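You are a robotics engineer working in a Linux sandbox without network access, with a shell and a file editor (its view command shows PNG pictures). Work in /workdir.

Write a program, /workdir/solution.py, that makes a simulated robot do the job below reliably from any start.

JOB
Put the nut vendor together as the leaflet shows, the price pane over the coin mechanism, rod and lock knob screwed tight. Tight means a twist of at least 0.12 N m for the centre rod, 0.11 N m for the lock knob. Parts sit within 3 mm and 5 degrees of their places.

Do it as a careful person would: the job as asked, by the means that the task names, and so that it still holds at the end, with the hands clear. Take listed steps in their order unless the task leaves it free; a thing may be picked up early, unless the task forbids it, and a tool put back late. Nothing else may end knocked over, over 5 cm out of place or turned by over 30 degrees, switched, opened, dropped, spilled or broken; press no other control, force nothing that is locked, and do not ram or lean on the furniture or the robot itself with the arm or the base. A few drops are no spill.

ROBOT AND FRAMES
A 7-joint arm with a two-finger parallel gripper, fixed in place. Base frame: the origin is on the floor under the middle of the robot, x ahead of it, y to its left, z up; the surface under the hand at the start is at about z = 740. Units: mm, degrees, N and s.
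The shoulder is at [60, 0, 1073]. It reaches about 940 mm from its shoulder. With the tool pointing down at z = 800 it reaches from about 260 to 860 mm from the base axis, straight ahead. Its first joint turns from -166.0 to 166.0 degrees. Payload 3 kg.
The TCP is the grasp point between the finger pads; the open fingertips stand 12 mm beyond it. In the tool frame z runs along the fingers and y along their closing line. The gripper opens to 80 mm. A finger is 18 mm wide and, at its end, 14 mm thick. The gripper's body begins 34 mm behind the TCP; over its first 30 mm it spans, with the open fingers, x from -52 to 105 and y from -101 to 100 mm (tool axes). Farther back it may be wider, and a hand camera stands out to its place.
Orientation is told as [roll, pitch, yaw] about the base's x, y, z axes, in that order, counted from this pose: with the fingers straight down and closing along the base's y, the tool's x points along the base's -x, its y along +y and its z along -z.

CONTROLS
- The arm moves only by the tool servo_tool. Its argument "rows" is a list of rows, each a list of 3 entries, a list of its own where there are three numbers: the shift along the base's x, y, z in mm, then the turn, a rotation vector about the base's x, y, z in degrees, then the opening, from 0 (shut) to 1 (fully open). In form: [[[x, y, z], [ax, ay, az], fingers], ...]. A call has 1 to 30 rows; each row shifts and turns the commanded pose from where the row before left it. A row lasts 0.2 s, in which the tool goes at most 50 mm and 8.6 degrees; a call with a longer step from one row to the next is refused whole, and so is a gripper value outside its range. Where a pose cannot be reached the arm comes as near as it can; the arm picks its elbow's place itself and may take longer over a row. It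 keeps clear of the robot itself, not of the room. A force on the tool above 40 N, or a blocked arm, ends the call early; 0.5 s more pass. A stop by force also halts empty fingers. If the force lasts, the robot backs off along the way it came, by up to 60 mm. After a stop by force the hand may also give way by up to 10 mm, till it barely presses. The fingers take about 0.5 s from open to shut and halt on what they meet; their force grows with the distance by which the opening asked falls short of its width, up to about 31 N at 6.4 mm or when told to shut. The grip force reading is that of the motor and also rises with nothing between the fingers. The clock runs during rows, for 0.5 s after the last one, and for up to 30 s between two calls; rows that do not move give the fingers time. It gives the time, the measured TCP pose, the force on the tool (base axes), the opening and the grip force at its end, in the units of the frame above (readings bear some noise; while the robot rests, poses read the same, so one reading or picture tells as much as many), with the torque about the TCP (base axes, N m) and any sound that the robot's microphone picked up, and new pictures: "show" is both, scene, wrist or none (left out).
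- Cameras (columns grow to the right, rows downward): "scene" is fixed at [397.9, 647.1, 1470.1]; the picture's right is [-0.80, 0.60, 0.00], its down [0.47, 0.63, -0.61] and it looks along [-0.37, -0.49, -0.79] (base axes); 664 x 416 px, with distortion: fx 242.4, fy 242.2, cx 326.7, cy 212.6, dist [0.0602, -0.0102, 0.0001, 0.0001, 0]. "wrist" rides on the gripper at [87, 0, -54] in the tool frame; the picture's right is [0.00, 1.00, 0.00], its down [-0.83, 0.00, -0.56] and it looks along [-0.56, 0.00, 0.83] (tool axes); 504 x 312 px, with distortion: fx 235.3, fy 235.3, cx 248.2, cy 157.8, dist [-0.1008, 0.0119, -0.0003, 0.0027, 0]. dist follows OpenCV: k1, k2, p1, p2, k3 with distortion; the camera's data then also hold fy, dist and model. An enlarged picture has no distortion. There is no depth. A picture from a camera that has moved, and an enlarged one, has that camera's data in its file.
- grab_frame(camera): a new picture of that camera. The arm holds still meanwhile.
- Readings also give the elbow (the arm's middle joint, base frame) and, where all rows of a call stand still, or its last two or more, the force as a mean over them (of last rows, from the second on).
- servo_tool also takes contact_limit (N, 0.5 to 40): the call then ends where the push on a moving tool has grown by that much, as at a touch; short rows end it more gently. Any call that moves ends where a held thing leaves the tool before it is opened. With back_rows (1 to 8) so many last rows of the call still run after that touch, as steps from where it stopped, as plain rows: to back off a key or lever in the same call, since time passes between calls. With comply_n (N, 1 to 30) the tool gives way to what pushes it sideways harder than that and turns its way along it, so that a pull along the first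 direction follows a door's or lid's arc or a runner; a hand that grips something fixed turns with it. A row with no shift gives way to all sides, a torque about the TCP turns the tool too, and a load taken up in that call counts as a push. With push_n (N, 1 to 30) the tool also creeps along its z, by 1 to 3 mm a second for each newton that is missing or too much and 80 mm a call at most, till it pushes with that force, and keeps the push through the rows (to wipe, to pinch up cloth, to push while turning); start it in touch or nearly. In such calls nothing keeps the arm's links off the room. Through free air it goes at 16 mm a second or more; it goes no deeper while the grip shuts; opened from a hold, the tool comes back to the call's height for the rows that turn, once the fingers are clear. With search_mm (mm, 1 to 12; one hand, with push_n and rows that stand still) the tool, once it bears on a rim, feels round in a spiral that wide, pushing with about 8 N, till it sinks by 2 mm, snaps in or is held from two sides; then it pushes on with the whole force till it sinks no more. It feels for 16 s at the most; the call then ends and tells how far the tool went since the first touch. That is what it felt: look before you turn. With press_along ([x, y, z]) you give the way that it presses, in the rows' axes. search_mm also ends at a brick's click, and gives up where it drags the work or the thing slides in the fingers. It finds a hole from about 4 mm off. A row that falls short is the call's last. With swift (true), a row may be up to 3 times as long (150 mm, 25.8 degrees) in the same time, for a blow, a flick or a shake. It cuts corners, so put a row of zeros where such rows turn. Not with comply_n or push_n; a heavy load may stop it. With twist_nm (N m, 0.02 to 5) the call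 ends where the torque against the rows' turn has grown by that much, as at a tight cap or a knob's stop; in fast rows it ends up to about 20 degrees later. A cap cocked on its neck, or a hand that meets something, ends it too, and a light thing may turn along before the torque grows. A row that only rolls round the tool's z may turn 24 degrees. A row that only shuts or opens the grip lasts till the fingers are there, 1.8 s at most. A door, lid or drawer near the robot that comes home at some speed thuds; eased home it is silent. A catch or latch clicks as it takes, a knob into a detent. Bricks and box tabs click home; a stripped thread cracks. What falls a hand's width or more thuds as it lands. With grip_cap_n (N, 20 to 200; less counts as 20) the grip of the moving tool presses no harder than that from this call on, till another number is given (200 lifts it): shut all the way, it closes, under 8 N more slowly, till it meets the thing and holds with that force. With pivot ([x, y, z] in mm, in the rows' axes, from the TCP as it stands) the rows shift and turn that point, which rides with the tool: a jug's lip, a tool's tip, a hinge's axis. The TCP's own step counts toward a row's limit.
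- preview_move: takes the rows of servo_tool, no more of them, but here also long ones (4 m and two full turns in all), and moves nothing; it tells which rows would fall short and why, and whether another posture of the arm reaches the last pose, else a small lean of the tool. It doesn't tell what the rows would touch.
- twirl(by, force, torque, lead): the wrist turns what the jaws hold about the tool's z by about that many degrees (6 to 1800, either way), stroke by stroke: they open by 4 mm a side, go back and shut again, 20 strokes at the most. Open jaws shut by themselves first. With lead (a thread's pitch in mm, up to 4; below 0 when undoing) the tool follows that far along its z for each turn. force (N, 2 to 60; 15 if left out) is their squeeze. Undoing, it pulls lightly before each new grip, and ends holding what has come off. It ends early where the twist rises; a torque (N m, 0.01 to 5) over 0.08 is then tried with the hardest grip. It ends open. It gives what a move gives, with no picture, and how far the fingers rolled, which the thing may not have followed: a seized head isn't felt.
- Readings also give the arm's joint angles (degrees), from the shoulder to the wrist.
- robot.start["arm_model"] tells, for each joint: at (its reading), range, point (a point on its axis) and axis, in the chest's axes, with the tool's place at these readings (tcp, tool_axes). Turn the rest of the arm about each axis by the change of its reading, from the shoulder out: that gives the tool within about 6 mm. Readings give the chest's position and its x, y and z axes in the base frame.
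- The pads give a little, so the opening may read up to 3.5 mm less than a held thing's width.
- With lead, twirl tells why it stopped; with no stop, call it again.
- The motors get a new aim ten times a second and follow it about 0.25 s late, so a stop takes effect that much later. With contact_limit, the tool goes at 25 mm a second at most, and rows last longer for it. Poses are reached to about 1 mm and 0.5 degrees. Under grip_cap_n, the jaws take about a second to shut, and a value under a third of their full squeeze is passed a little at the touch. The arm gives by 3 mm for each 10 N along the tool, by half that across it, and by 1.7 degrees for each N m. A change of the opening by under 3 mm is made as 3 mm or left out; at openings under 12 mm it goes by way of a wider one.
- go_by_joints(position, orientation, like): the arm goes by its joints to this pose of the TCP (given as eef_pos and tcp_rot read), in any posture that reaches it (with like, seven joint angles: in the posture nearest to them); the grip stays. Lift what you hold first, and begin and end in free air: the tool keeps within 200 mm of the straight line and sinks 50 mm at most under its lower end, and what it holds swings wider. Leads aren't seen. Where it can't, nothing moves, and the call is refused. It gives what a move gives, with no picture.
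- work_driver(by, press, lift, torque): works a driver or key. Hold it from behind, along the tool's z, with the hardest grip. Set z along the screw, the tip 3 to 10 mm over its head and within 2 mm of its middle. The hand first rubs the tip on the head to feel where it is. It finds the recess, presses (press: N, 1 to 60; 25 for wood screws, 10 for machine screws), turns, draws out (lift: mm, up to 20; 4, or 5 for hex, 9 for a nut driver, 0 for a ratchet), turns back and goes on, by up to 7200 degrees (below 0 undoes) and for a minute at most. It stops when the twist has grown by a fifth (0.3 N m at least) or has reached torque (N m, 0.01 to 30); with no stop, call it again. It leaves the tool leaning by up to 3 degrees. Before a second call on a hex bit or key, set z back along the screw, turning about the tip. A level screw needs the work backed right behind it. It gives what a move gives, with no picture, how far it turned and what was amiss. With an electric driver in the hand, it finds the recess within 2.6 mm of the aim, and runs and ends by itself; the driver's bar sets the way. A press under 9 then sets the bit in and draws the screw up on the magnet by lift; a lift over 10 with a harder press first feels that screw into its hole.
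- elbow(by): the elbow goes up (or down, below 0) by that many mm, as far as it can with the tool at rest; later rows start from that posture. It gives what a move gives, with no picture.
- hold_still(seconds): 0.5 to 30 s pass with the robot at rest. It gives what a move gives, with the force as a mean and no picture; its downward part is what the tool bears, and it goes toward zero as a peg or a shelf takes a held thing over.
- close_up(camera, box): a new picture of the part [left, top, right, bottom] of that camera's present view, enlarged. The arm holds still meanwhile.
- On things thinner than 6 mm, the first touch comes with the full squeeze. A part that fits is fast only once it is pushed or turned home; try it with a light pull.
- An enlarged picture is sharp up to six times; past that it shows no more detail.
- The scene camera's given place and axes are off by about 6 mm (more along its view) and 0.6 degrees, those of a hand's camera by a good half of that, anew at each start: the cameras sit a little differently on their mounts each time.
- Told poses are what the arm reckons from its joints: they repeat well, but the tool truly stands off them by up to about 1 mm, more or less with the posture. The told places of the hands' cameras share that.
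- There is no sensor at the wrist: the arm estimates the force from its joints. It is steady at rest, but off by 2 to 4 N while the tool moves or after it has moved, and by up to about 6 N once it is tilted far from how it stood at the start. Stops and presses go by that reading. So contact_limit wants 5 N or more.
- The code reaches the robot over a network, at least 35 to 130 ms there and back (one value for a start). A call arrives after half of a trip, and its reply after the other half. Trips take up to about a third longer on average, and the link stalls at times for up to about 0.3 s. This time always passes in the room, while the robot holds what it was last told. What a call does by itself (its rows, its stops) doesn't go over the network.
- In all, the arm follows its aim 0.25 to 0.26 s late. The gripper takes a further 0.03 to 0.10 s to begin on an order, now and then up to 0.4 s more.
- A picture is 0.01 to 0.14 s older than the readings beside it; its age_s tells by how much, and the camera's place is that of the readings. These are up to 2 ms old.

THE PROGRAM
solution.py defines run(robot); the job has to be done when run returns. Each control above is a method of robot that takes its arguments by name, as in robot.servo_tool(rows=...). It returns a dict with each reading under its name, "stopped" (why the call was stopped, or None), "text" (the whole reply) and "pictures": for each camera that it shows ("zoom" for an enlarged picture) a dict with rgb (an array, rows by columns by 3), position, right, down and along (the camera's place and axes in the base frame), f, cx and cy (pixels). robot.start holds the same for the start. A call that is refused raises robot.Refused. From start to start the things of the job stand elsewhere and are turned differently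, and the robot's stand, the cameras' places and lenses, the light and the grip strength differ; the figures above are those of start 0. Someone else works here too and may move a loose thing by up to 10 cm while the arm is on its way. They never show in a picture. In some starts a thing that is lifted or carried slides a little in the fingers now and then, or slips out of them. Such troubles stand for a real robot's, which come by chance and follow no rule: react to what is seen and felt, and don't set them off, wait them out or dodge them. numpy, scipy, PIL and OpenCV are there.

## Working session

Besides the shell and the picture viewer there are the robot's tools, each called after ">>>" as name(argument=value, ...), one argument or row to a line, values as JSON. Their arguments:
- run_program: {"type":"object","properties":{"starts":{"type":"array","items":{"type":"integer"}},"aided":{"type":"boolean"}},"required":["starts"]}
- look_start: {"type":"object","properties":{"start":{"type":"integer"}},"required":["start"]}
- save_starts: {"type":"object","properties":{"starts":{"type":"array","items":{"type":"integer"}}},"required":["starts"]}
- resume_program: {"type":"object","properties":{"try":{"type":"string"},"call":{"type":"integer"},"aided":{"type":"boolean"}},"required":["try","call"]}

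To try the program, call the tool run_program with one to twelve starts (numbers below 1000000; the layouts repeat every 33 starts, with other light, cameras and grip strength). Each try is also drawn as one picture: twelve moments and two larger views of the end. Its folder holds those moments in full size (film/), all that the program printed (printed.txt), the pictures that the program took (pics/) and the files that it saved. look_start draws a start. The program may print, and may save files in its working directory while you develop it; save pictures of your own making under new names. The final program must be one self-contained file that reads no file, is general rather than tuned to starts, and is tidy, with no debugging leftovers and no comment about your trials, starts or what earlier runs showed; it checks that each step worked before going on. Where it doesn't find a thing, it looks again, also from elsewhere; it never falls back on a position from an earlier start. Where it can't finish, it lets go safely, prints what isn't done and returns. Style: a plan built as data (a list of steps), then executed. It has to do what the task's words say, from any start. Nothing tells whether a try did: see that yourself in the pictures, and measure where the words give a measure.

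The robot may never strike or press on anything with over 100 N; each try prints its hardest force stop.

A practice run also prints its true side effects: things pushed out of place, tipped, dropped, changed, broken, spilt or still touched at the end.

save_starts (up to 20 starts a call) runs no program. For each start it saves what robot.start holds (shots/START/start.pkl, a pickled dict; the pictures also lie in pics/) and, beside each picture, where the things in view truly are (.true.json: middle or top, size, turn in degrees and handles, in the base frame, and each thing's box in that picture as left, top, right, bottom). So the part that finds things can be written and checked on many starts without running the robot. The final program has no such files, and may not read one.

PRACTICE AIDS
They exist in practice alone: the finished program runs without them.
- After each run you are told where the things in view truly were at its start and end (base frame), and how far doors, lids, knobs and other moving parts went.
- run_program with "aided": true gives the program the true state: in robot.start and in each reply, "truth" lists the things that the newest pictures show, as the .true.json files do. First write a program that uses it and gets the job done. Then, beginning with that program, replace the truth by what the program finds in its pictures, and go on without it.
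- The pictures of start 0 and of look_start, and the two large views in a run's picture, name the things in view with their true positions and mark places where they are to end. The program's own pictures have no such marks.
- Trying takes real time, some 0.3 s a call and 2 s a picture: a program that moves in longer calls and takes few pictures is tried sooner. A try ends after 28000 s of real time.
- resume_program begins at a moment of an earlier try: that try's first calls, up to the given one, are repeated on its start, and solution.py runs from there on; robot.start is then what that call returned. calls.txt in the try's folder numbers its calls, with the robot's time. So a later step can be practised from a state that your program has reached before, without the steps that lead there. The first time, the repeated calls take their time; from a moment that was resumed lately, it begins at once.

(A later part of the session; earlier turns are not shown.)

```bash
cd /workdir && cat dev/p5_bench.py
```

```text
# ---------------------------------------------------------------- finding things

CELL = 4.0


def colour_classes(view):
    """Masks of the picture's colours, judged against the green of the table."""
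    log = np.log(np.maximum(view.smooth, 0) + 4)
    green = log[..., 1] - (log[..., 0] + log[..., 2]) / 2
    table = (green > 0.11) & (green < 0.27) & (np.abs(log[..., 0] - log[..., 2]) < 0.28)
    if table.mean() < 0.03:
        return None
    log = log - np.median(log[table], 0)
    a, b, light = log[..., 0] - log[..., 1], log[..., 2] - log[..., 1], log.max(-1)
    plain = (a > 0.075) & (a < 0.33) & (b > 0.02) & (b < 0.35)
    return {"table": (np.abs(a) < 0.08) & (np.abs(b) < 0.08),
            "red": (a > 0.38) & (b > -0.1) & (b < 0.3),
            "orange": (b < -0.42) & (a > 0.3 - 0.2 * b),
            "yellow": (b < -0.65) & (a < 0.28 - 0.2 * b),
            "wood": (a > 0.26) & (a < 0.56) & (b < -0.06) & (b > -0.5),
            "blue": (b > 0.3) & (a < 0.08),
            "white": plain & (light > 0.3),
            "paper": plain & (light > -0.05),
            "dark": plain & (light < -0.08),
            "grey": plain | (light < -0.9)}


def silhouette(view, items):
    """A mask of the pixels that the shapes cover."""
    mask = np.zeros(view.rgb.shape[:2], np.uint8)
    for shape, T in items:
        for prism in shape.prisms:
            if not prism.cut:
                pixels = np.clip(view.project(apply(T, prism.corners)), -3000, 3000)
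                cv2.fillConvexPoly(mask, cv2.convexHull(np.round(pixels).astype(np.int32)), 1)
    return cv2.dilate(mask, np.ones((5, 5), np.uint8)) > 0


def largest_patch(mask, opening):
    """The convex outline (cells) of a mask's largest piece."""
    mask = cv2.morphologyEx(mask.astype(np.uint8), cv2.MORPH_OPEN, np.ones((opening, opening), np.uint8))
    contours = cv2.findContours(mask, cv2.RETR_EXTERNAL, cv2.CHAIN_APPROX_SIMPLE)[0]
    return cv2.convexHull(max(contours, key=cv2.contourArea)) if contours else None


class Chart:
    """What wide views show, laid out on a level grid round the robot."""

    ORIGIN, SIZE = np.array([-500.0, -1100.0]), (420, 550)

    def __init__(self, views, table=None):
        self.views = [(view, classes) for view, classes in zip(views, map(colour_classes, views)) if classes]
        self.xy = self.ORIGIN + CELL * np.stack(np.meshgrid(*map(np.arange, self.SIZE)), -1)
        self.table = table
        if table is None:
            self.table = np.zeros(self.xy.shape[:2], np.uint8)
            outline = largest_patch(self.layer("table", 0) > 0.4, 7)
            if outline is not None:
                cv2.fillConvexPoly(self.table, outline, 1)

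    def layer(self, colour, height, others=()):
        """How surely each cell shows the colour at that height, leaving out what the others hide."""
        points = np.dstack([self.xy, np.full(self.xy.shape[:2], TABLE + height)])
        total, weight = np.zeros((2, *points.shape[:2]))
        for view, classes in self.views:
            free = ~silhouette(view, [*view.screens, *others])
            pair = np.dstack([classes[colour] & free, free]).astype(np.float32)
            got = cv2.remap(pair, view.project(points).astype(np.float32), None, cv2.INTER_LINEAR)
            steep = unit(view.eye - points)[..., 2] ** 4
            total, weight = total + steep * got[..., 0], weight + steep * got[..., 1]
        return (total / (weight + 0.01)).astype(np.float32)

    def on_table(self, point):
        cell = np.round((point[:2] - self.ORIGIN) / CELL).astype(int)
        return (cell >= 0).all() and (cell < self.SIZE).all() and self.table[cell[1], cell[0]] > 0

    def candidates(self, kind, others, level, count=7):
        """Rough poses at which the colours suggest such a part, the likeliest first."""
        width, length, middle, height = kind.patch
        layer = self.layer(kind.colour, level - TABLE + height, others) * cv2.erode(self.table, np.ones((7, 7), np.uint8))
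        half = int(np.hypot(width, length) / 2 / CELL) + 5
        offsets = CELL * np.stack(np.meshgrid(*[np.arange(-half, half + 1)] * 2), -1)
        yaws = np.arange(0, 90 if width == length else 180, 10)
        scores = []
        for yaw in yaws:
            beyond = (np.abs(offsets @ pose(yaw=yaw)[:2, :2]) - (width / 2, length / 2)).max(-1)
            inside, ring = beyond <= 0, (beyond > 2) & (beyond < 16)
            scores.append(cv2.filter2D(layer, -1, inside / inside.sum() - 0.7 * ring / ring.sum()))
        best, yaw = np.max(scores, 0), yaws[np.argmax(scores, 0)]
        best[norm(self.xy - SHOULDER[:2]) > 930] = 0
        for shape, T in others:
            if shape is LEAFLET.shape:
                best[(np.abs((self.xy - T[:2, 3]) @ T[:2, :2] - shape.middle[:2]) < (shape.high - shape.middle)[:2] + 25).all(-1)] = 0
        for _ in range(count):
            cell = np.unravel_index(best.argmax(), best.shape)
            if best[cell] < 0.08:
                return
            yield pose(*self.xy[cell], level, yaw[cell]) @ pose(0, -middle)
            best[norm(self.xy - self.xy[cell]) < 20 + 0.5 * max(width, length)] = 0

    def leaflet(self):
        """The pose of the leaflet's lower edge: the side of the largest sheet that faces the robot."""
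        paper = ((self.layer("paper", 0) > 0.45) & (self.table > 0)).astype(np.uint8)
        outline = largest_patch(cv2.morphologyEx(paper, cv2.MORPH_CLOSE, np.ones((3, 3), np.uint8)), 3)
        if outline is None:
            return None
        corners = self.ORIGIN + CELL * cv2.approxPolyDP(outline, 3, True)[:, 0]
        sides = [((a + b) / 2, b - a) for a, b in zip(corners, np.roll(corners, -1, 0))]
        middle, along = max(sides, key=lambda side: np.linalg.det([side[1], unit(side[0] - SHOULDER[:2])]))
        return pose(*middle, TABLE, np.degrees(np.arctan2(along[1], along[0]))) if norm(along) > 200 else None


class Thing:
    """A part, where it is believed to be, the level on which it stands and what it stands in."""

    def __init__(self, kind, T, level=TABLE, carrier=None):
        self.kind, self.shape, self.pose, self.level, self.carrier = kind, kind.shape, T, level, carrier

    @property
    def root(self):
        return self.carrier.root if self.carrier else self

    @property
    def middle(self):
        return apply(self.pose, self.shape.middle)

    @property
    def corners(self):
        return apply(self.pose, self.shape.corners)


def ring_pose(r, angle, z, tilt):
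    return tool_pose((SHOULDER[0] + r * np.cos(np.radians(angle)), r * np.sin(np.radians(angle)), z), angle, tilt)


class Bench:
    """The arm, its camera and all that is known of the things on the table."""

    def __init__(self, robot):
        self.robot, self.arm = robot, Arm(robot)
        self.lens = robot.start["pictures"]["wrist"]
        self.camera = inv(self.arm.pose) @ View(self.lens).told
        self.mount = np.eye(4)
        self.things, self.chart = [], None
        self.held, self.in_hand = None, None

    def all(self, kind):
        return [thing for thing in self.things if thing.kind is kind]

    def others(self, *left_out):
        """Shapes and poses of the things, but for the given ones."""
        if self.held:
            self.held.pose = self.arm.pose @ self.in_hand
        return [(thing.shape, thing.pose) for thing in self.things if thing not in left_out]

    def relocate(self, thing, T):
        """Notes a thing's new pose; what stands in it goes along."""
        for rider in self.things:
            if rider.carrier is thing:
                self.relocate(rider, T @ inv(thing.pose) @ rider.pose)
        thing.pose = T

    # ------------------------------------------------------------ moving

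    def headroom(self, T):
        """How far the tool must rise from T to pass well over everything."""
        fingers = apply(T, finger_shape(round(self.arm.opening)).corners)
        pieces = [fingers, *[apply(T, prism.corners) for prism in PALM.prisms]]
        pieces += [middle + WRIST * np.vstack([np.eye(3), -np.eye(3)]) for middle in wrist_balls(T)]
        if self.held:
            pieces.append(apply(T @ self.in_hand, self.held.shape.corners))
        rise = TABLE + 25 - min(piece[:, 2].min() for piece in pieces)
        for shape, place in self.others(self.held):
            back = inv(place)
            for piece in pieces:
                q = apply(back, piece)
                under = ((q.min(0) - 15 < shape.highs) & (q.max(0) + 15 > shape.lows))[:, :2].all(1)
                if under.any():
                    rise = max(rise, shape.highs[under, 2].max() + 18 - q[:, 2].min())
        return rise

    def route(self, goal):
        """Poses that lead up, over everything on the way, and down to the goal."""
        start = self.arm.aim
        level = max(start[2, 3], goal[2, 3])
        ends = [shifted(T, (level - T[2, 3]) * UP) for T in (start, goal)]
        rise = max(0, *[self.headroom(within_reach(T)) for T in sweep(*ends)])
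        ends = [within_reach(shifted(T, rise * UP)) for T in ends]
        poses = []
        for leg in (line(start, ends[0]), [within_reach(T) for T in sweep(*ends)], line(ends[1], goal)):
            poses += eased((poses or [start])[-1], leg)
        return poses

    def unwind(self):
        """Rises well over everything and brings the joints back to their usual posture."""
        arm = self.arm
        clear = shifted(arm.aim, max(0, self.headroom(arm.aim)) * UP)
        high = shifted(arm.aim, (TABLE + (500 if self.held else 420) - arm.aim[2, 3]) * UP)
        high = shifted(high, (np.clip(radius(arm.at), 400, 600) - radius(arm.at)) * unit((arm.at - SHOULDER) * (1, 1, 0)))
        arm.follow(eased(arm.aim, [*line(arm.aim, within_reach(clear)), *line(within_reach(clear), high)]))
        arm.unwind(nudged(high, np.r_[0, 0, 0, (45 - twist(high)) * UP], high[:3, 3]))

    def travel(self, goal):
        """Goes to the goal; if the arm falls short, it tries once more from its usual posture."""
        arm = self.arm
        for unwinding in (arm.wound_up(80 if self.held else 35), True):
            if unwinding:
                self.unwind()
            stopped = arm.follow(self.route(goal))
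            if stopped:
                raise Trouble(f"the arm was stopped on its way ({stopped})")
            if norm(arm.error(goal)) < 6:
                return
        raise Trouble("the arm cannot get to its goal")

    def aimed(self, point, distance, turned, tilt):
        """The tool's pose whose camera looks at the point from that distance."""
        T = tool_pose((0, 0, 0), bearing(point) + turned, tilt)
        return shifted(T, point - apply(T @ self.camera, (0, 0, distance)))

    def overlook(self, point, turned=0):
        """Goes high over the point, to see it from as straight above as the arm allows."""
        poses = [self.aimed(point, (TABLE + 420 - point[2]) / np.cos(np.radians(34 - tilt)), turned, tilt)
                 for tilt in (30, 22, 14, 6, -2, -10)]
        self.travel(within_reach(next((T for T in poses if stretch(T) < 660), poses[-1])))

    # ------------------------------------------------------------ looking

    def pixels(self, points):
        """Where the points lie in the hand camera's plain picture."""
        q = apply(inv(self.arm.pose @ self.camera @ self.mount), points)
        q = q[:, :2] / np.maximum(q[:, 2:], 20)
        square_radius = np.minimum((q ** 2).sum(1, keepdims=True), 2)
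        k1, k2 = self.lens["dist"][:2]
        return q * (1 + k1 * square_radius + k2 * square_radius ** 2) * self.lens["f"] + (self.lens["cx"], self.lens["cy"])

    def picture(self, points=None, margin=8.0):
        """A view from the hand, enlarged so that it just holds the points with a margin (mm)."""
        size = np.array(self.lens["rgb"].shape[1::-1], float)
        middle, half = size / 2, size / 2
        if points is not None:
            around = margin * np.array([(1, 0, 0), (-1, 0, 0), (0, 1, 0), (0, -1, 0)])
            at = np.clip(self.pixels((points[:, None] + around).reshape(-1, 3)), 0, size)
            half = size / 2 * np.clip((np.ptp(at, axis=0) / size).max(), 1 / 6, 1)
            middle = np.clip((at.min(0) + at.max(0)) / 2, half, size - half)
        box = np.clip(np.r_[middle - half, middle + half], 0, np.r_[size, size]).round(1).tolist()
        shot = self.robot.close_up(camera="wrist", box=box)["pictures"]["zoom"]
        return View(shot, self.mount, [(finger_shape(round(self.arm.width)), self.arm.pose)])

    def in_good_view(self, points):
        eye = self.arm.pose @ self.camera
        q = apply(inv(eye), points)
        steep = unit(eye[:3, 3] - points)[:, 2].min() > 0.8
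        return steep and q[:, 2].min() > 150 and (np.abs(q[:, :2] / q[:, 2:] + (0, 0.12)) < (0.75, 0.38)).all()

    def inspect(self, kind, rough, others, turned=0):
        """Takes a close look at a place where such a part may stand."""
        corners = apply(rough, kind.shape.corners)
        if turned or not self.in_good_view(corners):
            self.overlook(corners.mean(0), turned)
        slack = ON_TABLE if self.all(BODY) else UNCALIBRATED
        return match(self.picture(corners, 30), kind, rough, 24, others, any_yaw=True, slack=slack)

    def find(self, kind, chart, others, turned=0, level=TABLE):
        """The pose of such a part among what the chart suggests, or None."""
        for rough in chart.candidates(kind, others, level):
            found = self.inspect(kind, rough, others, turned)
            if found.share >= kind.enough and found.points > 30:
                return found.pose
        return None

    def draw_chart(self, offset=0):
        """Looks over the whole table, from an inner ring of places and then from an outer one."""
        views = []
        way = 1 if bearing(self.arm.at) < 0 else -1
        for angle in way * np.arange(-80, 81, 40) + offset:
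            self.travel(ring_pose(400, angle, 1170, 20))
            views.append(self.picture())
        self.chart = Chart(views)
        for angle in way * np.arange(104, -105, -26) + offset:
            if self.chart.on_table(ring_pose(720, angle, 0, 0)[:3, 3]):
                self.travel(ring_pose(650, angle, 1130, 14))
                views.append(self.picture())
        self.chart = Chart(views)

    def calibrate(self, body):
        """Finds how the camera really sits on the hand, from views of the body from four sides."""
        views = []
        body.pose = upright(body.pose, TABLE)
        for turned, tilt, distance in ((170, 28, 285), (90, 0, 285), (10, -20, 285), (-80, 0, 285), (0, 25, 370)):
            T = self.aimed(body.middle, distance, turned, tilt)
            T = T if reachable(T) else self.aimed(body.middle, distance, turned, tilt / 4 + 8)
            if reachable(T):
                self.travel(within_reach(shifted(T, max(0, self.headroom(T)) * UP)))
                views.append(self.picture(body.corners))
        seen = [match(view, BODY, body.pose, 14, slack=UNCALIBRATED).pose for view in views]

        def mount(values):
            return frame(turn(values[3:6]), values[:3])

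        def place(k, values):
            T = shifted(nudged(body.pose, values[6:12], body.middle), values[12 + 3 * k:15 + 3 * k])
            return views[k].pose @ inv(views[k].told @ mount(values)) @ T

        slack = np.r_[3, 3, 3, 0.3, 0.3, 0.3, ON_TABLE, [0.25] * 3 * len(views)]
        values = np.r_[np.zeros(12), np.ravel([T[:3, 3] - body.pose[:3, 3] for T in seen])]
        items = [(view, body.shape, functools.partial(place, k), ()) for k, view in enumerate(views)]
        values, good, counts = adjust(items, slack, values, (6, 5, 4, 3, 2, 1.5, 1.5))
        if len(views) < 2 or good.sum() < 0.4 * counts.sum():
            raise Trouble("the camera could not be calibrated on the body")
        self.mount, body.pose = mount(values), nudged(body.pose, values[6:12], body.middle)
        for view, _ in self.chart.views:
            view.pose = view.told @ self.mount

    def yellowness(self, pane, views):
        """The share of yellow where a pane at that pose would bear the price label."""
        label = apply(pane, [(x, 0, z) for x in range(-36, 37, 6) for z in range(50, 79, 4)])
        total, weight = 0.0, 0.02
        for view, classes in views:
            at = view.project(label)
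            u, v = np.round(at[view.within(at) & ~view.hidden(label)]).astype(int).T
            facing = abs(unit(view.eye - label[0]) @ pane[:3, 1]) * view.scale(label[0]) / len(label)
            total, weight = total + facing * classes["yellow"][v, u].sum(), weight + facing * len(u)
        return total / weight

    def add(self, kind, T):
        """Notes a thing, and with a rack the parts that stand in it."""
        thing = Thing(kind, T)
        self.things.append(thing)
        if kind is POST_RACK:
            self.things += [Thing(POST, T @ pose(x, y, 5), TABLE + 5, thing) for x, y in POST_HOLES]
            self.things.append(Thing(ROD, T @ pose(*ROD_HOLE, 5), TABLE + 5, thing))
        if kind is PANE_RACK:
            places = sorted((T @ pose(0, y, 5) for y in SLOTS), key=lambda at: -self.yellowness(at, self.chart.views))
            self.things += [Thing(PANE if k else PRICE_PANE, at, TABLE + 5, thing) for k, at in enumerate(places)]
        return thing

    def take_stock(self):
        """Finds all parts; what is missed is looked for again from other places."""
        missing = [BODY, LID, DECK, POST_RACK, PANE_RACK, DRAWER, WHEEL, COVER, SLEEVE, SLEEVE, SLEEVE, MECHANISM, KNOB]
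        for offset, turned in ((0, 0), (13, 50), (-9, -50)):
            self.draw_chart(offset)
            leaflet = None if self.all(LEAFLET) else self.chart.leaflet()
            if leaflet is not None:
                self.add(LEAFLET, leaflet)
            for kind in list(missing):
                T = self.find(kind, self.chart, self.others(), turned)
                if T is not None:
                    missing.remove(kind)
                    thing = self.add(kind, T)
                    if kind is BODY:
                        self.calibrate(thing)
            if not missing:
                return
        raise Trouble("not found: " + ", ".join(kind.name for kind in missing))

    def recheck(self, thing, span=6):
        """Looks at a thing where it should stand and notes its exact pose; False if it is not there, None if it is hidden."""
        view = self.picture(thing.corners, span + 2)
        found = match(view, thing.kind, upright(thing.pose, thing.level), span, self.others(thing))
        if found.points < 40:
            return None
        if found.share >= thing.kind.enough:
            self.relocate(thing, found.pose)
        return found.share >= thing.kind.enough

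    def locate(self, thing):
        """Makes sure where a thing stands, with a free view of it."""
        self.overlook(thing.middle)
        if not self.recheck(thing, 12):
            self.seek(thing)

    def free_places(self, part):
        """Poses on the table within easy reach where the part has room, near and roomy ones first."""
        footprint = np.array(list(itertools.product(*np.linspace(part.shape.low, part.shape.high, 8).T[:2], [1.0])))
        others = [(shape, inv(T)) for shape, T in self.others(part)]
        ranked = []
        for r, angle, yaw in itertools.product(range(360, 700, 40), range(-100, 101, 5), (0, 45, 90, 135)):
            T = pose(*ring_pose(r, angle, TABLE, 0)[:3, 3], angle + yaw)
            if all(self.chart.on_table(corner) for corner in apply(T, part.shape.corners + 25 * np.sign(part.shape.corners))[::2]):
                room = min(shape.distance(apply(back @ T, footprint)) for shape, back in others)
                if room > 12:
                    ranked.append((norm(T[:3, 3] - part.middle) / 10 - min(room, 70), T))
        return [T for _, T in sorted(ranked, key=lambda pair: pair[0])]

    def seek(self, thing):
        """Finds a thing that is not where it stood: near that place, else anywhere on the table."""
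        group = [other for other in self.things if other.root is thing.root]
        for turned in (0, 70, -60, None):
            if turned is None:
                self.draw_chart(7)
            else:
                self.overlook(thing.middle, turned)
            chart = self.chart if turned is None else Chart([self.picture()], self.chart.table)
            T = self.find(thing.kind, chart, self.others(*group), turned or 0, thing.level)
            if T is not None:
                period = thing.kind.period or 1
                T = T @ pose(yaw=period * round((yaw_of(thing.pose) - yaw_of(T)) / period))
                self.relocate(thing.root, T @ inv(thing.pose) @ thing.root.pose)
                return
        raise Trouble(f"the {thing.kind.name} cannot be found")
```

```bash
cd /workdir && cat dev/p6_grasp.py dev/p4_arm.py dev/p3_parts.py
```

```text
# ---------------------------------------------------------------- choosing a grasp

ANY = tuple(range(0, 360, 15))
TILTS = (0, 8, -8, 16, -16, 22, -22, 28, -28, 34, -34, 40, -40)
HOVER = 45.0

# at: the TCP on the part; yaws: the tool's yaws there; spare: how much wider than the part the fingers open
Grip = namedtuple("Grip", "at yaws width spare")

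GRIPS = {
    MECHANISM.name: [Grip((0, -1.8, 49.3), (0, 180), 8.5, 14), Grip((0, 0, 40), (90, 270), 59.7, 14)],
    DRAWER.name: [Grip((0, 0, 66), (90, 270), 4, 16), Grip((0, 0, 46), (0, 180), 40.3, 14)],
    DECK.name: [Grip((x, y, 24.5), yaws, 23.9, 11) for x, y, yaws in ((53, 0, (90, 270)), (-53, 0, (90, 270)), (0, 53, (0, 180)))],
    WHEEL.name: [Grip((0, 0, 27), ANY, 22.2, 14)],
    SLEEVE.name: [Grip((0, 0, 26.5), ANY, 27, 14)],
    COVER.name: [Grip((0, -28, 17), (90, 270), 3.4, 16)],
    ROD.name: [Grip((0, 0, 80), ANY, 16, 12)],
    POST.name: [Grip((0, 0, 107), (0, 90, 180, 270), 13.8, 12)],
    PANE.name: [Grip((0, 0, 89), (0, 180), 3, 15)],
    PRICE_PANE.name: [Grip((0, 0, 89), (0, 180), 3, 15)],
    LID.name: [Grip((0, 0, 23), (0, 90, 180, 270), 39.3, 14)],
    KNOB.name: [Grip((0, 0, 15), ANY, 27, 14)],
}

# tool: the tool's pose on the part; turn: the part's yaw on its seat; early: how far above it the part is let go
Grasp = namedtuple("Grasp", "cost grip tool turn early")


def grip_pose(grip, yaw, tilt):
    """The tool's pose on the part; tilted fingers reach no lower than upright ones."""
    T = tool_pose(grip.at, yaw, tilt)
    return shifted(T, (grip.at[2] - 11.5 - apply(T, [(-9, 0, 11.5), (9, 0, 11.5)])[:, 2].min()) * UP)


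def release_opening(grip):
    return max(grip.width + 9, 12.5)


def clearance(T, opening, items, pads=True):
    """The least distance from the hand at T to the shapes and the table; below 0 if they meet.

    The wrist's distance counts for less, as its place is known only roughly.
    """
    fingers, balls = finger_shape(round(opening), pads), wrist_balls(T)
    tips = apply(T, np.vstack([p.corners for p in (*PALM.prisms, *fingers.prisms)]))
    least = tips[:, 2].min() - TABLE
    for shape, place in items:
        least = min(least, (shape.distance(apply(inv(place), balls)) - WRIST - 10) / 4)
        if norm(apply(place, shape.middle) - T[:3, 3]) > 190 + norm(shape.high - shape.middle):
            continue
        rims = apply(inv(T) @ place, shape.rims)
        least = min(least, PALM.distance(rims), fingers.distance(rims))
        for drop in (0, 1, 2, 4, 8):
            if drop < least + 1 and shape.holds(apply(inv(place), tips - drop * UP)).any():
                least = drop - 1
    return least


def strain(T, rise):
    """How awkward the arm is at T and `rise` above it; infinite if it cannot get there."""
    if not (reachable(T) and reachable(shifted(T, rise * UP))):
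        return np.inf
    return max(0, stretch(T) - 670, 270 - stretch(T)) / 8 + max(0, abs(twist(T) - 45) - 110) / 12 + abs(twist(T)) / 150


def crowding(gap):
    return np.inf if gap < 0.4 else 6 / (gap + 1) if gap < 12 else 0.0


def choose_grasp(kind, start, seat, entry, others, shunned=()):
    """The easiest grasp with which a part can be both taken at `start` and brought to its seat, or None."""
    period = kind.period or 15
    options = []
    for grip in GRIPS[kind.name]:
        for yaw, tilt in itertools.product(grip.yaws, TILTS):
            tool = grip_pose(grip, yaw, tilt)
            taking = strain(start @ tool, HOVER) + abs(tilt) / 5 + max(0, -tilt) / 10
            taking += 8 * sum(norm(turn_between(tool, old)) < 40 for old in shunned)
            for turned in np.arange(0, 360, period) if taking < np.inf else ():
                cost = taking + strain(seat @ pose(yaw=turned) @ tool, entry + 15)
                options.append((cost, grip, yaw, tilt, turned))

    @functools.lru_cache(maxsize=None)
    def at_pick(grip, yaw, tilt):
        T = start @ grip_pose(grip, yaw, tilt)
        own = clearance(T, grip.width + grip.spare, [(kind.shape, start)], pads=False)
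        return crowding(min(own, clearance(T, grip.width + grip.spare, others)))

    @functools.lru_cache(maxsize=None)
    def at_seat(grip, yaw, tilt, turned):
        T = seat @ pose(yaw=turned) @ grip_pose(grip, yaw, tilt)
        return min((crowding(clearance(shifted(T, early * UP), release_opening(grip), others)) + 1.5 * early, early)
                   for early in (0, 1, 2, 4, 7, 10) if early <= 0.3 * entry)

    best = None
    for cost, grip, yaw, tilt, turned in sorted(options):
        if cost >= (best.cost if best else np.inf):
            break
        if at_pick(grip, yaw, tilt) < np.inf:
            same = (grip, (yaw + turned) % 360, tilt, 0) if grip.yaws is ANY else (grip, yaw, tilt, turned)
            placing, early = at_seat(*same)
            cost += at_pick(grip, yaw, tilt) + placing
            if cost < (best.cost if best else np.inf):
                best = Grasp(cost, grip, grip_pose(grip, yaw, tilt), turned, early)
    return best


# ---------------------------------------------------------------- the arm

DOWN = np.diag([-1.0, 1.0, -1.0])
SHOULDER = np.array([60.0, 0.0, 1073.0])
NEAREST, FARTHEST = 222, 708
WRIST = 56.0


class Trouble(Exception):
    """A step did not go as it should."""


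def tool_pose(at, yaw, tilt=0.0):
    """Fingers down at that yaw; a tilt above 0 raises the camera's side."""
    return frame(turn((0, 0, yaw)) @ turn((0, tilt, 0)) @ DOWN, at)


def bearing(point):
    return np.degrees(np.arctan2(point[1], point[0] - SHOULDER[0]))


def radius(point):
    return np.hypot(point[0] - SHOULDER[0], point[1])


def heading(T):
    return np.degrees(np.arctan2(-T[0, 1], T[1, 1]))


def twist(T):
    """The tool's yaw against the arm's bearing, counted within the last joint's range."""
    return wrap(heading(T) - bearing(T[:3, 3]) - 45) + 45


def stretch(T):
    """The distance from the shoulder to the wrist that the pose takes."""
    d = T[:3, 3] - 207 * T[:3, 2] - SHOULDER
    along = d @ T[:3, 2]
    return np.hypot(norm(d - along * T[:3, 2]) - 88, along)


def wrist_balls(T):
    """The middles of balls of the radius WRIST that wrap the wrist and the forearm's end."""
    axis = T[:3, 2]
    top = T[:3, 3] - 207 * axis
    left = unit(np.cross(top - SHOULDER, axis))
    wrist = top - 88 * np.cross(axis, left)
    back = unit(UP - unit((wrist - SHOULDER) * (1, 1, 0)))
    return np.array([top, *[wrist + aside * left + along * back for aside, along in ((0, 0), (40, 0), (78, 0), (78, 70), (50, 150))]])


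def reachable(T):
    return NEAREST < stretch(T) < FARTHEST and -108 < twist(T) < 198


def within_reach(T):
    """T, drawn in toward the arm's foot or pushed out from it as far as it has to be."""
    outward = unit((T[:3, 3] - SHOULDER) * (1, 1, 0))
    while stretch(T) > FARTHEST and radius(T[:3, 3]) > 300:
        T = shifted(T, -2 * outward)
    while stretch(T) < NEAREST:
        T = shifted(T, 2 * outward)
    return T


def sweep(A, B):
    """Poses from A to B round the arm's foot, turning the way that the wrist allows."""
    ends = [np.array([radius(T[:3, 3]), bearing(T[:3, 3]), T[2, 3], twist(T)]) for T in (A, B)]
    leans = [Rotation.from_matrix(turn((0, 0, -heading(T))) @ T[:3, :3] @ DOWN).as_rotvec(degrees=True) for T in (A, B)]
    d = ends[1] - ends[0]
    length = norm(np.array([d[0], np.radians(d[1]) * max(ends[0][0], ends[1][0]), d[2]]))
    n = int(max(length / 42, norm(np.r_[d[1] + d[3], leans[1] - leans[0]]) / 7.8)) + 1
    out = []
    for share in np.arange(1, n + 1) / n:
        r, b, z, t = ends[0] + share * d
        lean = leans[0] + share * (leans[1] - leans[0])
        out.append(frame(turn((0, 0, b + t)) @ turn(lean) @ DOWN,
                         (SHOULDER[0] + r * np.cos(np.radians(b)), r * np.sin(np.radians(b)), z)))
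    return out


def line(A, B, step=40.0):
    """Poses from A to B on a straight line."""
    move = np.r_[B[:3, 3] - A[:3, 3], turn_between(A, B)]
    n = int(max(norm(move[:3]) / step, norm(move[3:]) / min(7.8, step))) + 1
    return [nudged(A, move * k / n, A[:3, 3]) for k in range(1, n + 1)]


def eased(start, poses):
    """The poses with a slow first and last row; none if they go nowhere."""
    if norm(poses[-1][:3, 3] - start[:3, 3]) + norm(turn_between(start, poses[-1])) < 0.01:
        return []
    first, last = (np.r_[B[:3, 3] - A[:3, 3], turn_between(A, B)] for A, B in ((start, poses[0]), ([start, *poses][-2], poses[-1])))
    return [nudged(start, 0.3 * first, start[:3, 3]), *poses[:-1], nudged(poses[-1], -0.3 * last, poses[-1][:3, 3]), poses[-1]]


class Arm:
    """Keeps the measured pose and the commanded one, and turns poses into rows."""

    def __init__(self, robot):
        self.robot, self.opening = robot, 80.0
        self.read(robot.start)
        self.aim = self.pose

    def read(self, reply):
        self.reply = reply
        self.pose = frame(Rotation.from_euler("xyz", reply["tcp_rot"], degrees=True).as_matrix() @ DOWN, reply["eef_pos"])
        self.width, self.force, self.joints = reply["width"], np.array(reply["force"]), reply["joint angles"]
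        return reply["stopped"]

    @property
    def at(self):
        return self.pose[:3, 3]

    def rows(self, poses):
        return [[(B[:3, 3] - A[:3, 3]).tolist(), turn_between(A, B).tolist(), self.opening / 80]
                for A, B in zip([self.aim, *poses], poses)]

    def follow(self, poses, **options):
        """Goes through the poses; gives the reason if it was stopped."""
        for k in range(0, len(poses), 30):
            stopped = self.read(self.robot.servo_tool(rows=self.rows(poses[k:k + 30]), **options))
            self.aim = poses[k:k + 30][-1]
            if stopped or "push_n" in options or norm(self.at - self.aim[:3, 3]) > 8:
                self.aim = self.pose
                return stopped
        return None

    def move(self, T, step=40.0, **options):
        return self.follow(line(self.aim, T, step), **options)

    def shift(self, by, step=40.0, **options):
        return self.move(shifted(self.aim, by), step, **options)

    def roll(self, by, step=7.8, **options):
        return self.move(nudged(self.aim, np.r_[0, 0, 0, by * UP], self.aim[:3, 3]), step, **options)

    def fingers(self, opening, **options):
        self.opening = float(np.clip(opening, 0, 80))
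        self.follow([self.aim], **options)

    def twirl(self, by, squeeze, torque, pitch):
        """Screws a part on; gives whether the twist rose to the torque."""
        stopped = self.read(self.robot.twirl(by=by, force=squeeze, torque=torque, lead=pitch))
        self.aim, self.opening = self.pose, self.width
        return "rose to the torque" in (stopped or "")

    def wound_up(self, limit):
        """Whether the elbow has drifted to one side by more than the limit, or the wrist is past its working range."""
        drift = np.abs([self.joints[0] - bearing(self.at), self.joints[2]]).max()
        return drift > limit or not -114 < twist(self.pose) < 204 or abs(self.joints[6] + twist(self.pose)) > 120

    def unwind(self, T):
        """Goes by the joints to a pose in free air, with the elbow straight up; in stages, if that is too wide a swing."""
        angles = Rotation.from_matrix(T[:3, :3] @ DOWN).as_euler("xyz", degrees=True).tolist()
        usual = np.array([bearing(T[:3, 3]), 0, 0, 120, 0, 60, -twist(T)])
        share = 1.0
        for _ in range(8):
            try:
                like = self.joints + share * (usual - self.joints)
                self.read(self.robot.go_by_joints(position=T[:3, 3].tolist(), orientation=angles, like=like.tolist()))
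            except self.robot.Refused:
                share /= 2
                continue
            self.aim = self.pose
            if share == 1:
                return
            share = 1.0

    def error(self, T, point=(0, 0, 0)):
        """The shift of a point of the tool, and the turn, that are missing to the pose T."""
        return np.r_[apply(T, point) - apply(self.pose, point), turn_between(self.pose, T)]

    def corrected(self, T):
        """The aim that should bring the tool to T, given how far it now lags its aim."""
        return nudged(T, self.error(self.aim), T[:3, 3])

    def land(self, T, point=(0, 0, 0)):
        """Brings a point of the tool exactly to where the pose T has it.

        The joints stick on very small moves, so each correction comes down from a little hop.
        """
        for k in range(12):
            error = self.error(T, point)
            if norm(error[:2]) <= 0.25 + 0.025 * k and abs(error[2]) <= 1.0 and norm(error[3:]) <= 0.5 + 0.02 * k:
                break
            aim = nudged(self.aim, max(0.35, 0.9 - 0.25 * k) * error, apply(self.aim, point))
            stopped = self.follow([*line(self.aim, shifted(aim, 5 * UP)), shifted(aim, 2.5 * UP), aim])
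            if stopped:
                return stopped
        return None


# ---------------------------------------------------------------- the parts
# Each part's origin is on its underside; its front is its -y.

def body_shape():
    return Shape([square(141, 0, 8, edges=""), square(130.3, 8, 84.5, edges="ts"), square(120.1, 12, 84.5, cut=True, edges="t"),
                  block(-25.15, 25.15, -65.15, -60.05, 39.3, 84.5, cut=True),
                  block(-24, 24, -85, -65, 8, 34, edges=""), block(-60, 60, 12.4, 15.4, 12, 22, edges="t"),
                  disc(12, 12, 112.3), disc(6, 112.3, 128, edges="s")])


def mechanism_shape():
    return Shape([block(-29.85, 29.85, -6.05, -3.25, 0, 44, edges="ts"), block(-24.4, 24.4, -3.25, 2.5, 0, 44, edges="ts"),
                  block(-24.4, 24.4, 2.5, 3.3, 0, 35.8, edges=""), block(-29.85, 29.85, 3.3, 6.05, 0, 35.8, edges="ts"),
                  block(-18.5, 18.5, 6.05, 17.6, 0.5, 33), block(-16.3, 16.3, -19.5, -9.2, 13, 19.5, edges="t")], 1.2)


def drawer_shape():
    return Shape([block(-57.7, 57.7, -20.15, 20.15, 0, 49.8, edges="t"),
                  block(-55.4, 55.4, -17.8, 17.8, 2, 49.8, cut=True, edges="t"), block(-1.9, 1.9, -17.3, 17.3, 2, 69.7)])


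def deck_shape():
    return Shape([square(118, 0, 6.7, edges=""), square(130, 6.7, 26.8), disc(84.2, 10.9, 26.8, cut=True),
                  *[square(14.6, 10.9, 26.8, x, y, cut=True, edges="t") for x, y in CORNERS],
                  disc(12.8, 0, 10.9, cut=True, edges="t"), disc(20.6, 0, 10.9, 0, -27, cut=True, edges="t"),
                  disc(8, 26.8, 35, 0, -47), disc(4, 35, 42.5, 0, -47)])


def wheel_shape():
    return Shape([disc(81.7, 0, 13.7), disc(21.5, 13.7, 23.8), disc(13, 0, 23.8, cut=True, edges="t"),
                  *[disc(22.9, 0, 13.7, x, y, cut=True, edges="t") for x, y in POCKETS]], 1.5)


def sleeve_shape():
    return Shape([disc(22.1, 0, 12.1), disc(27.1, 12.1, 20.2), disc(21, 12.1, 20.2, cut=True, edges="t")], 1.0)


def cover_shape():
    arc = np.radians(np.linspace(-54.2, 54.2, 13) - 90)
    return Shape([disc(25.8, 0, 2.7), Prism(0, 2.7, np.vstack([[0, 0], 41 * np.c_[np.cos(arc), np.sin(arc)]]), edges="t"),
                  block(-6.9, 6.9, -52, -40, 0, 2.7), block(-1.75, 1.75, -38.6, -17.4, 2.7, 19.6),
                  disc(7.1, 0, 2.7, cut=True, edges="t"), disc(5, 0, 2.7, 0, -47, cut=True, edges="t")], 1.0)


def rod_shape():
    return Shape([disc(16, 0, 79), disc(5.9, 79, 110, edges="s")], 1.0)


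def post_shape():
    return Shape([square(5.8, 0, 110, edges="t"),
                  *[square(4.8, 0, 110, x, y) for x in (-4.5, 4.5) for y in (-4.5, 4.5)]], 0.6)


def pane_shape():
    return Shape([block(-51, 51, -1.5, 1.5, 0, 93)], clear=True)


def lid_shape():
    return Shape([square(132.9, 0, 10), disc(39.3, 10, 21.5), disc(7.4, 0, 21.5, cut=True, edges="t")])


def knob_shape():
    return Shape([disc(27.5, 0, 17, edges=""), disc(22, 17, 19.1, edges="t")], 0.7)


def post_rack_shape():
    return Shape([block(-55, 55, -75, 75, 0, 19.6), square(18, 5, 19.6, *ROD_HOLE, cut=True, edges="t"),
                  *[square(16.4, 5, 19.6, x, y, cut=True, edges="t") for x, y in POST_HOLES]])


def pane_rack_shape():
    return Shape([block(-62, 62, -75, 75, 0, 19.6),
                  *[block(-53, 53, y - 2.25, y + 2.25, 5, 19.6, cut=True, edges="t") for y in SLOTS]])


def leaflet_shape():
    """The leaning leaflet and its easel, as steps that begin at its lower edge."""
    return Shape([block(-220, 220, 0.5 * z - 10, 190, z, z + 15) for z in range(0, 270, 15)], 8.0)


CORNERS = [(x, y) for x in (-54.6, 54.6) for y in (-54.6, 54.6)]
POCKETS = [(26.3 * np.cos(a), 26.3 * np.sin(a)) for a in np.radians([90, 210, 330])]
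POST_HOLES = [(x, y) for x in (-28, 28) for y in (0, 50)]
ROD_HOLE = (0, -50)
SLOTS = (-54, -18, 18, 54)
CHAMFER = 2.0

# period: the turn after which the part looks the same (0 if round)
# patch: the width, length, middle's y and height of the coloured patch that it shows from above
Kind = namedtuple("Kind", "name shape period colour patch enough", defaults=(None, None, 0.5))

BODY = Kind("body", body_shape(), 360, "red", (130, 130, 0, 84))
MECHANISM = Kind("coin mechanism", mechanism_shape(), 360, "grey", (56, 26, 2, 33))
DRAWER = Kind("coin drawer", drawer_shape(), 180, "dark", (116, 40, 0, 50))
DECK = Kind("deck", deck_shape(), 360, "dark", (130, 130, 0, 27))
WHEEL = Kind("wheel", wheel_shape(), 120, "white", (74, 74, 0, 14))
SLEEVE = Kind("sleeve", sleeve_shape(), 0, "orange", (24, 24, 0, 18))
COVER = Kind("chute cover", cover_shape(), 360, "blue", (44, 44, -22, 3))
ROD = Kind("centre rod", rod_shape(), 0)
POST = Kind("post", post_shape(), 90)
PANE = Kind("clear pane", pane_shape(), 180)
PRICE_PANE = PANE._replace(name="price pane")
LID = Kind("lid", lid_shape(), 90, "red", (133, 133, 0, 9))
KNOB = Kind("lock knob", knob_shape(), 0, "grey", (24, 24, 0, 18))
POST_RACK = Kind("post rack", post_rack_shape(), 360, "wood", (110, 150, 0, 19))
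PANE_RACK = Kind("pane rack", pane_rack_shape(), 180, "wood", (124, 150, 0, 19))
LEAFLET = Kind("leaflet", leaflet_shape(), 360)


@functools.lru_cache(maxsize=None)
def finger_shape(opening, pads=True):
    """Both fingers in the tool's frame."""
    pieces = ((11, 27, -34, -11), (10, 20, -11, -5), (9, 14.5, -5, 11.5))[:3 if pads else 2]
    return Shape([block(-half, half, side * opening / 2, side * (opening / 2 + thick), z0, z1)
                  for side in (-1, 1) for half, thick, z0, z1 in pieces], 3.0)


PALM = Shape([block(-23, 23, -101, 101, -64, -34), block(-32, 32, -104, 104, -100, -64), block(-46, 46, -104, 104, -160, -100),
              block(-52, -23, -23, 23, -90, -34), block(23, 106, -18, 18, -100, -38)], 12.0)
```

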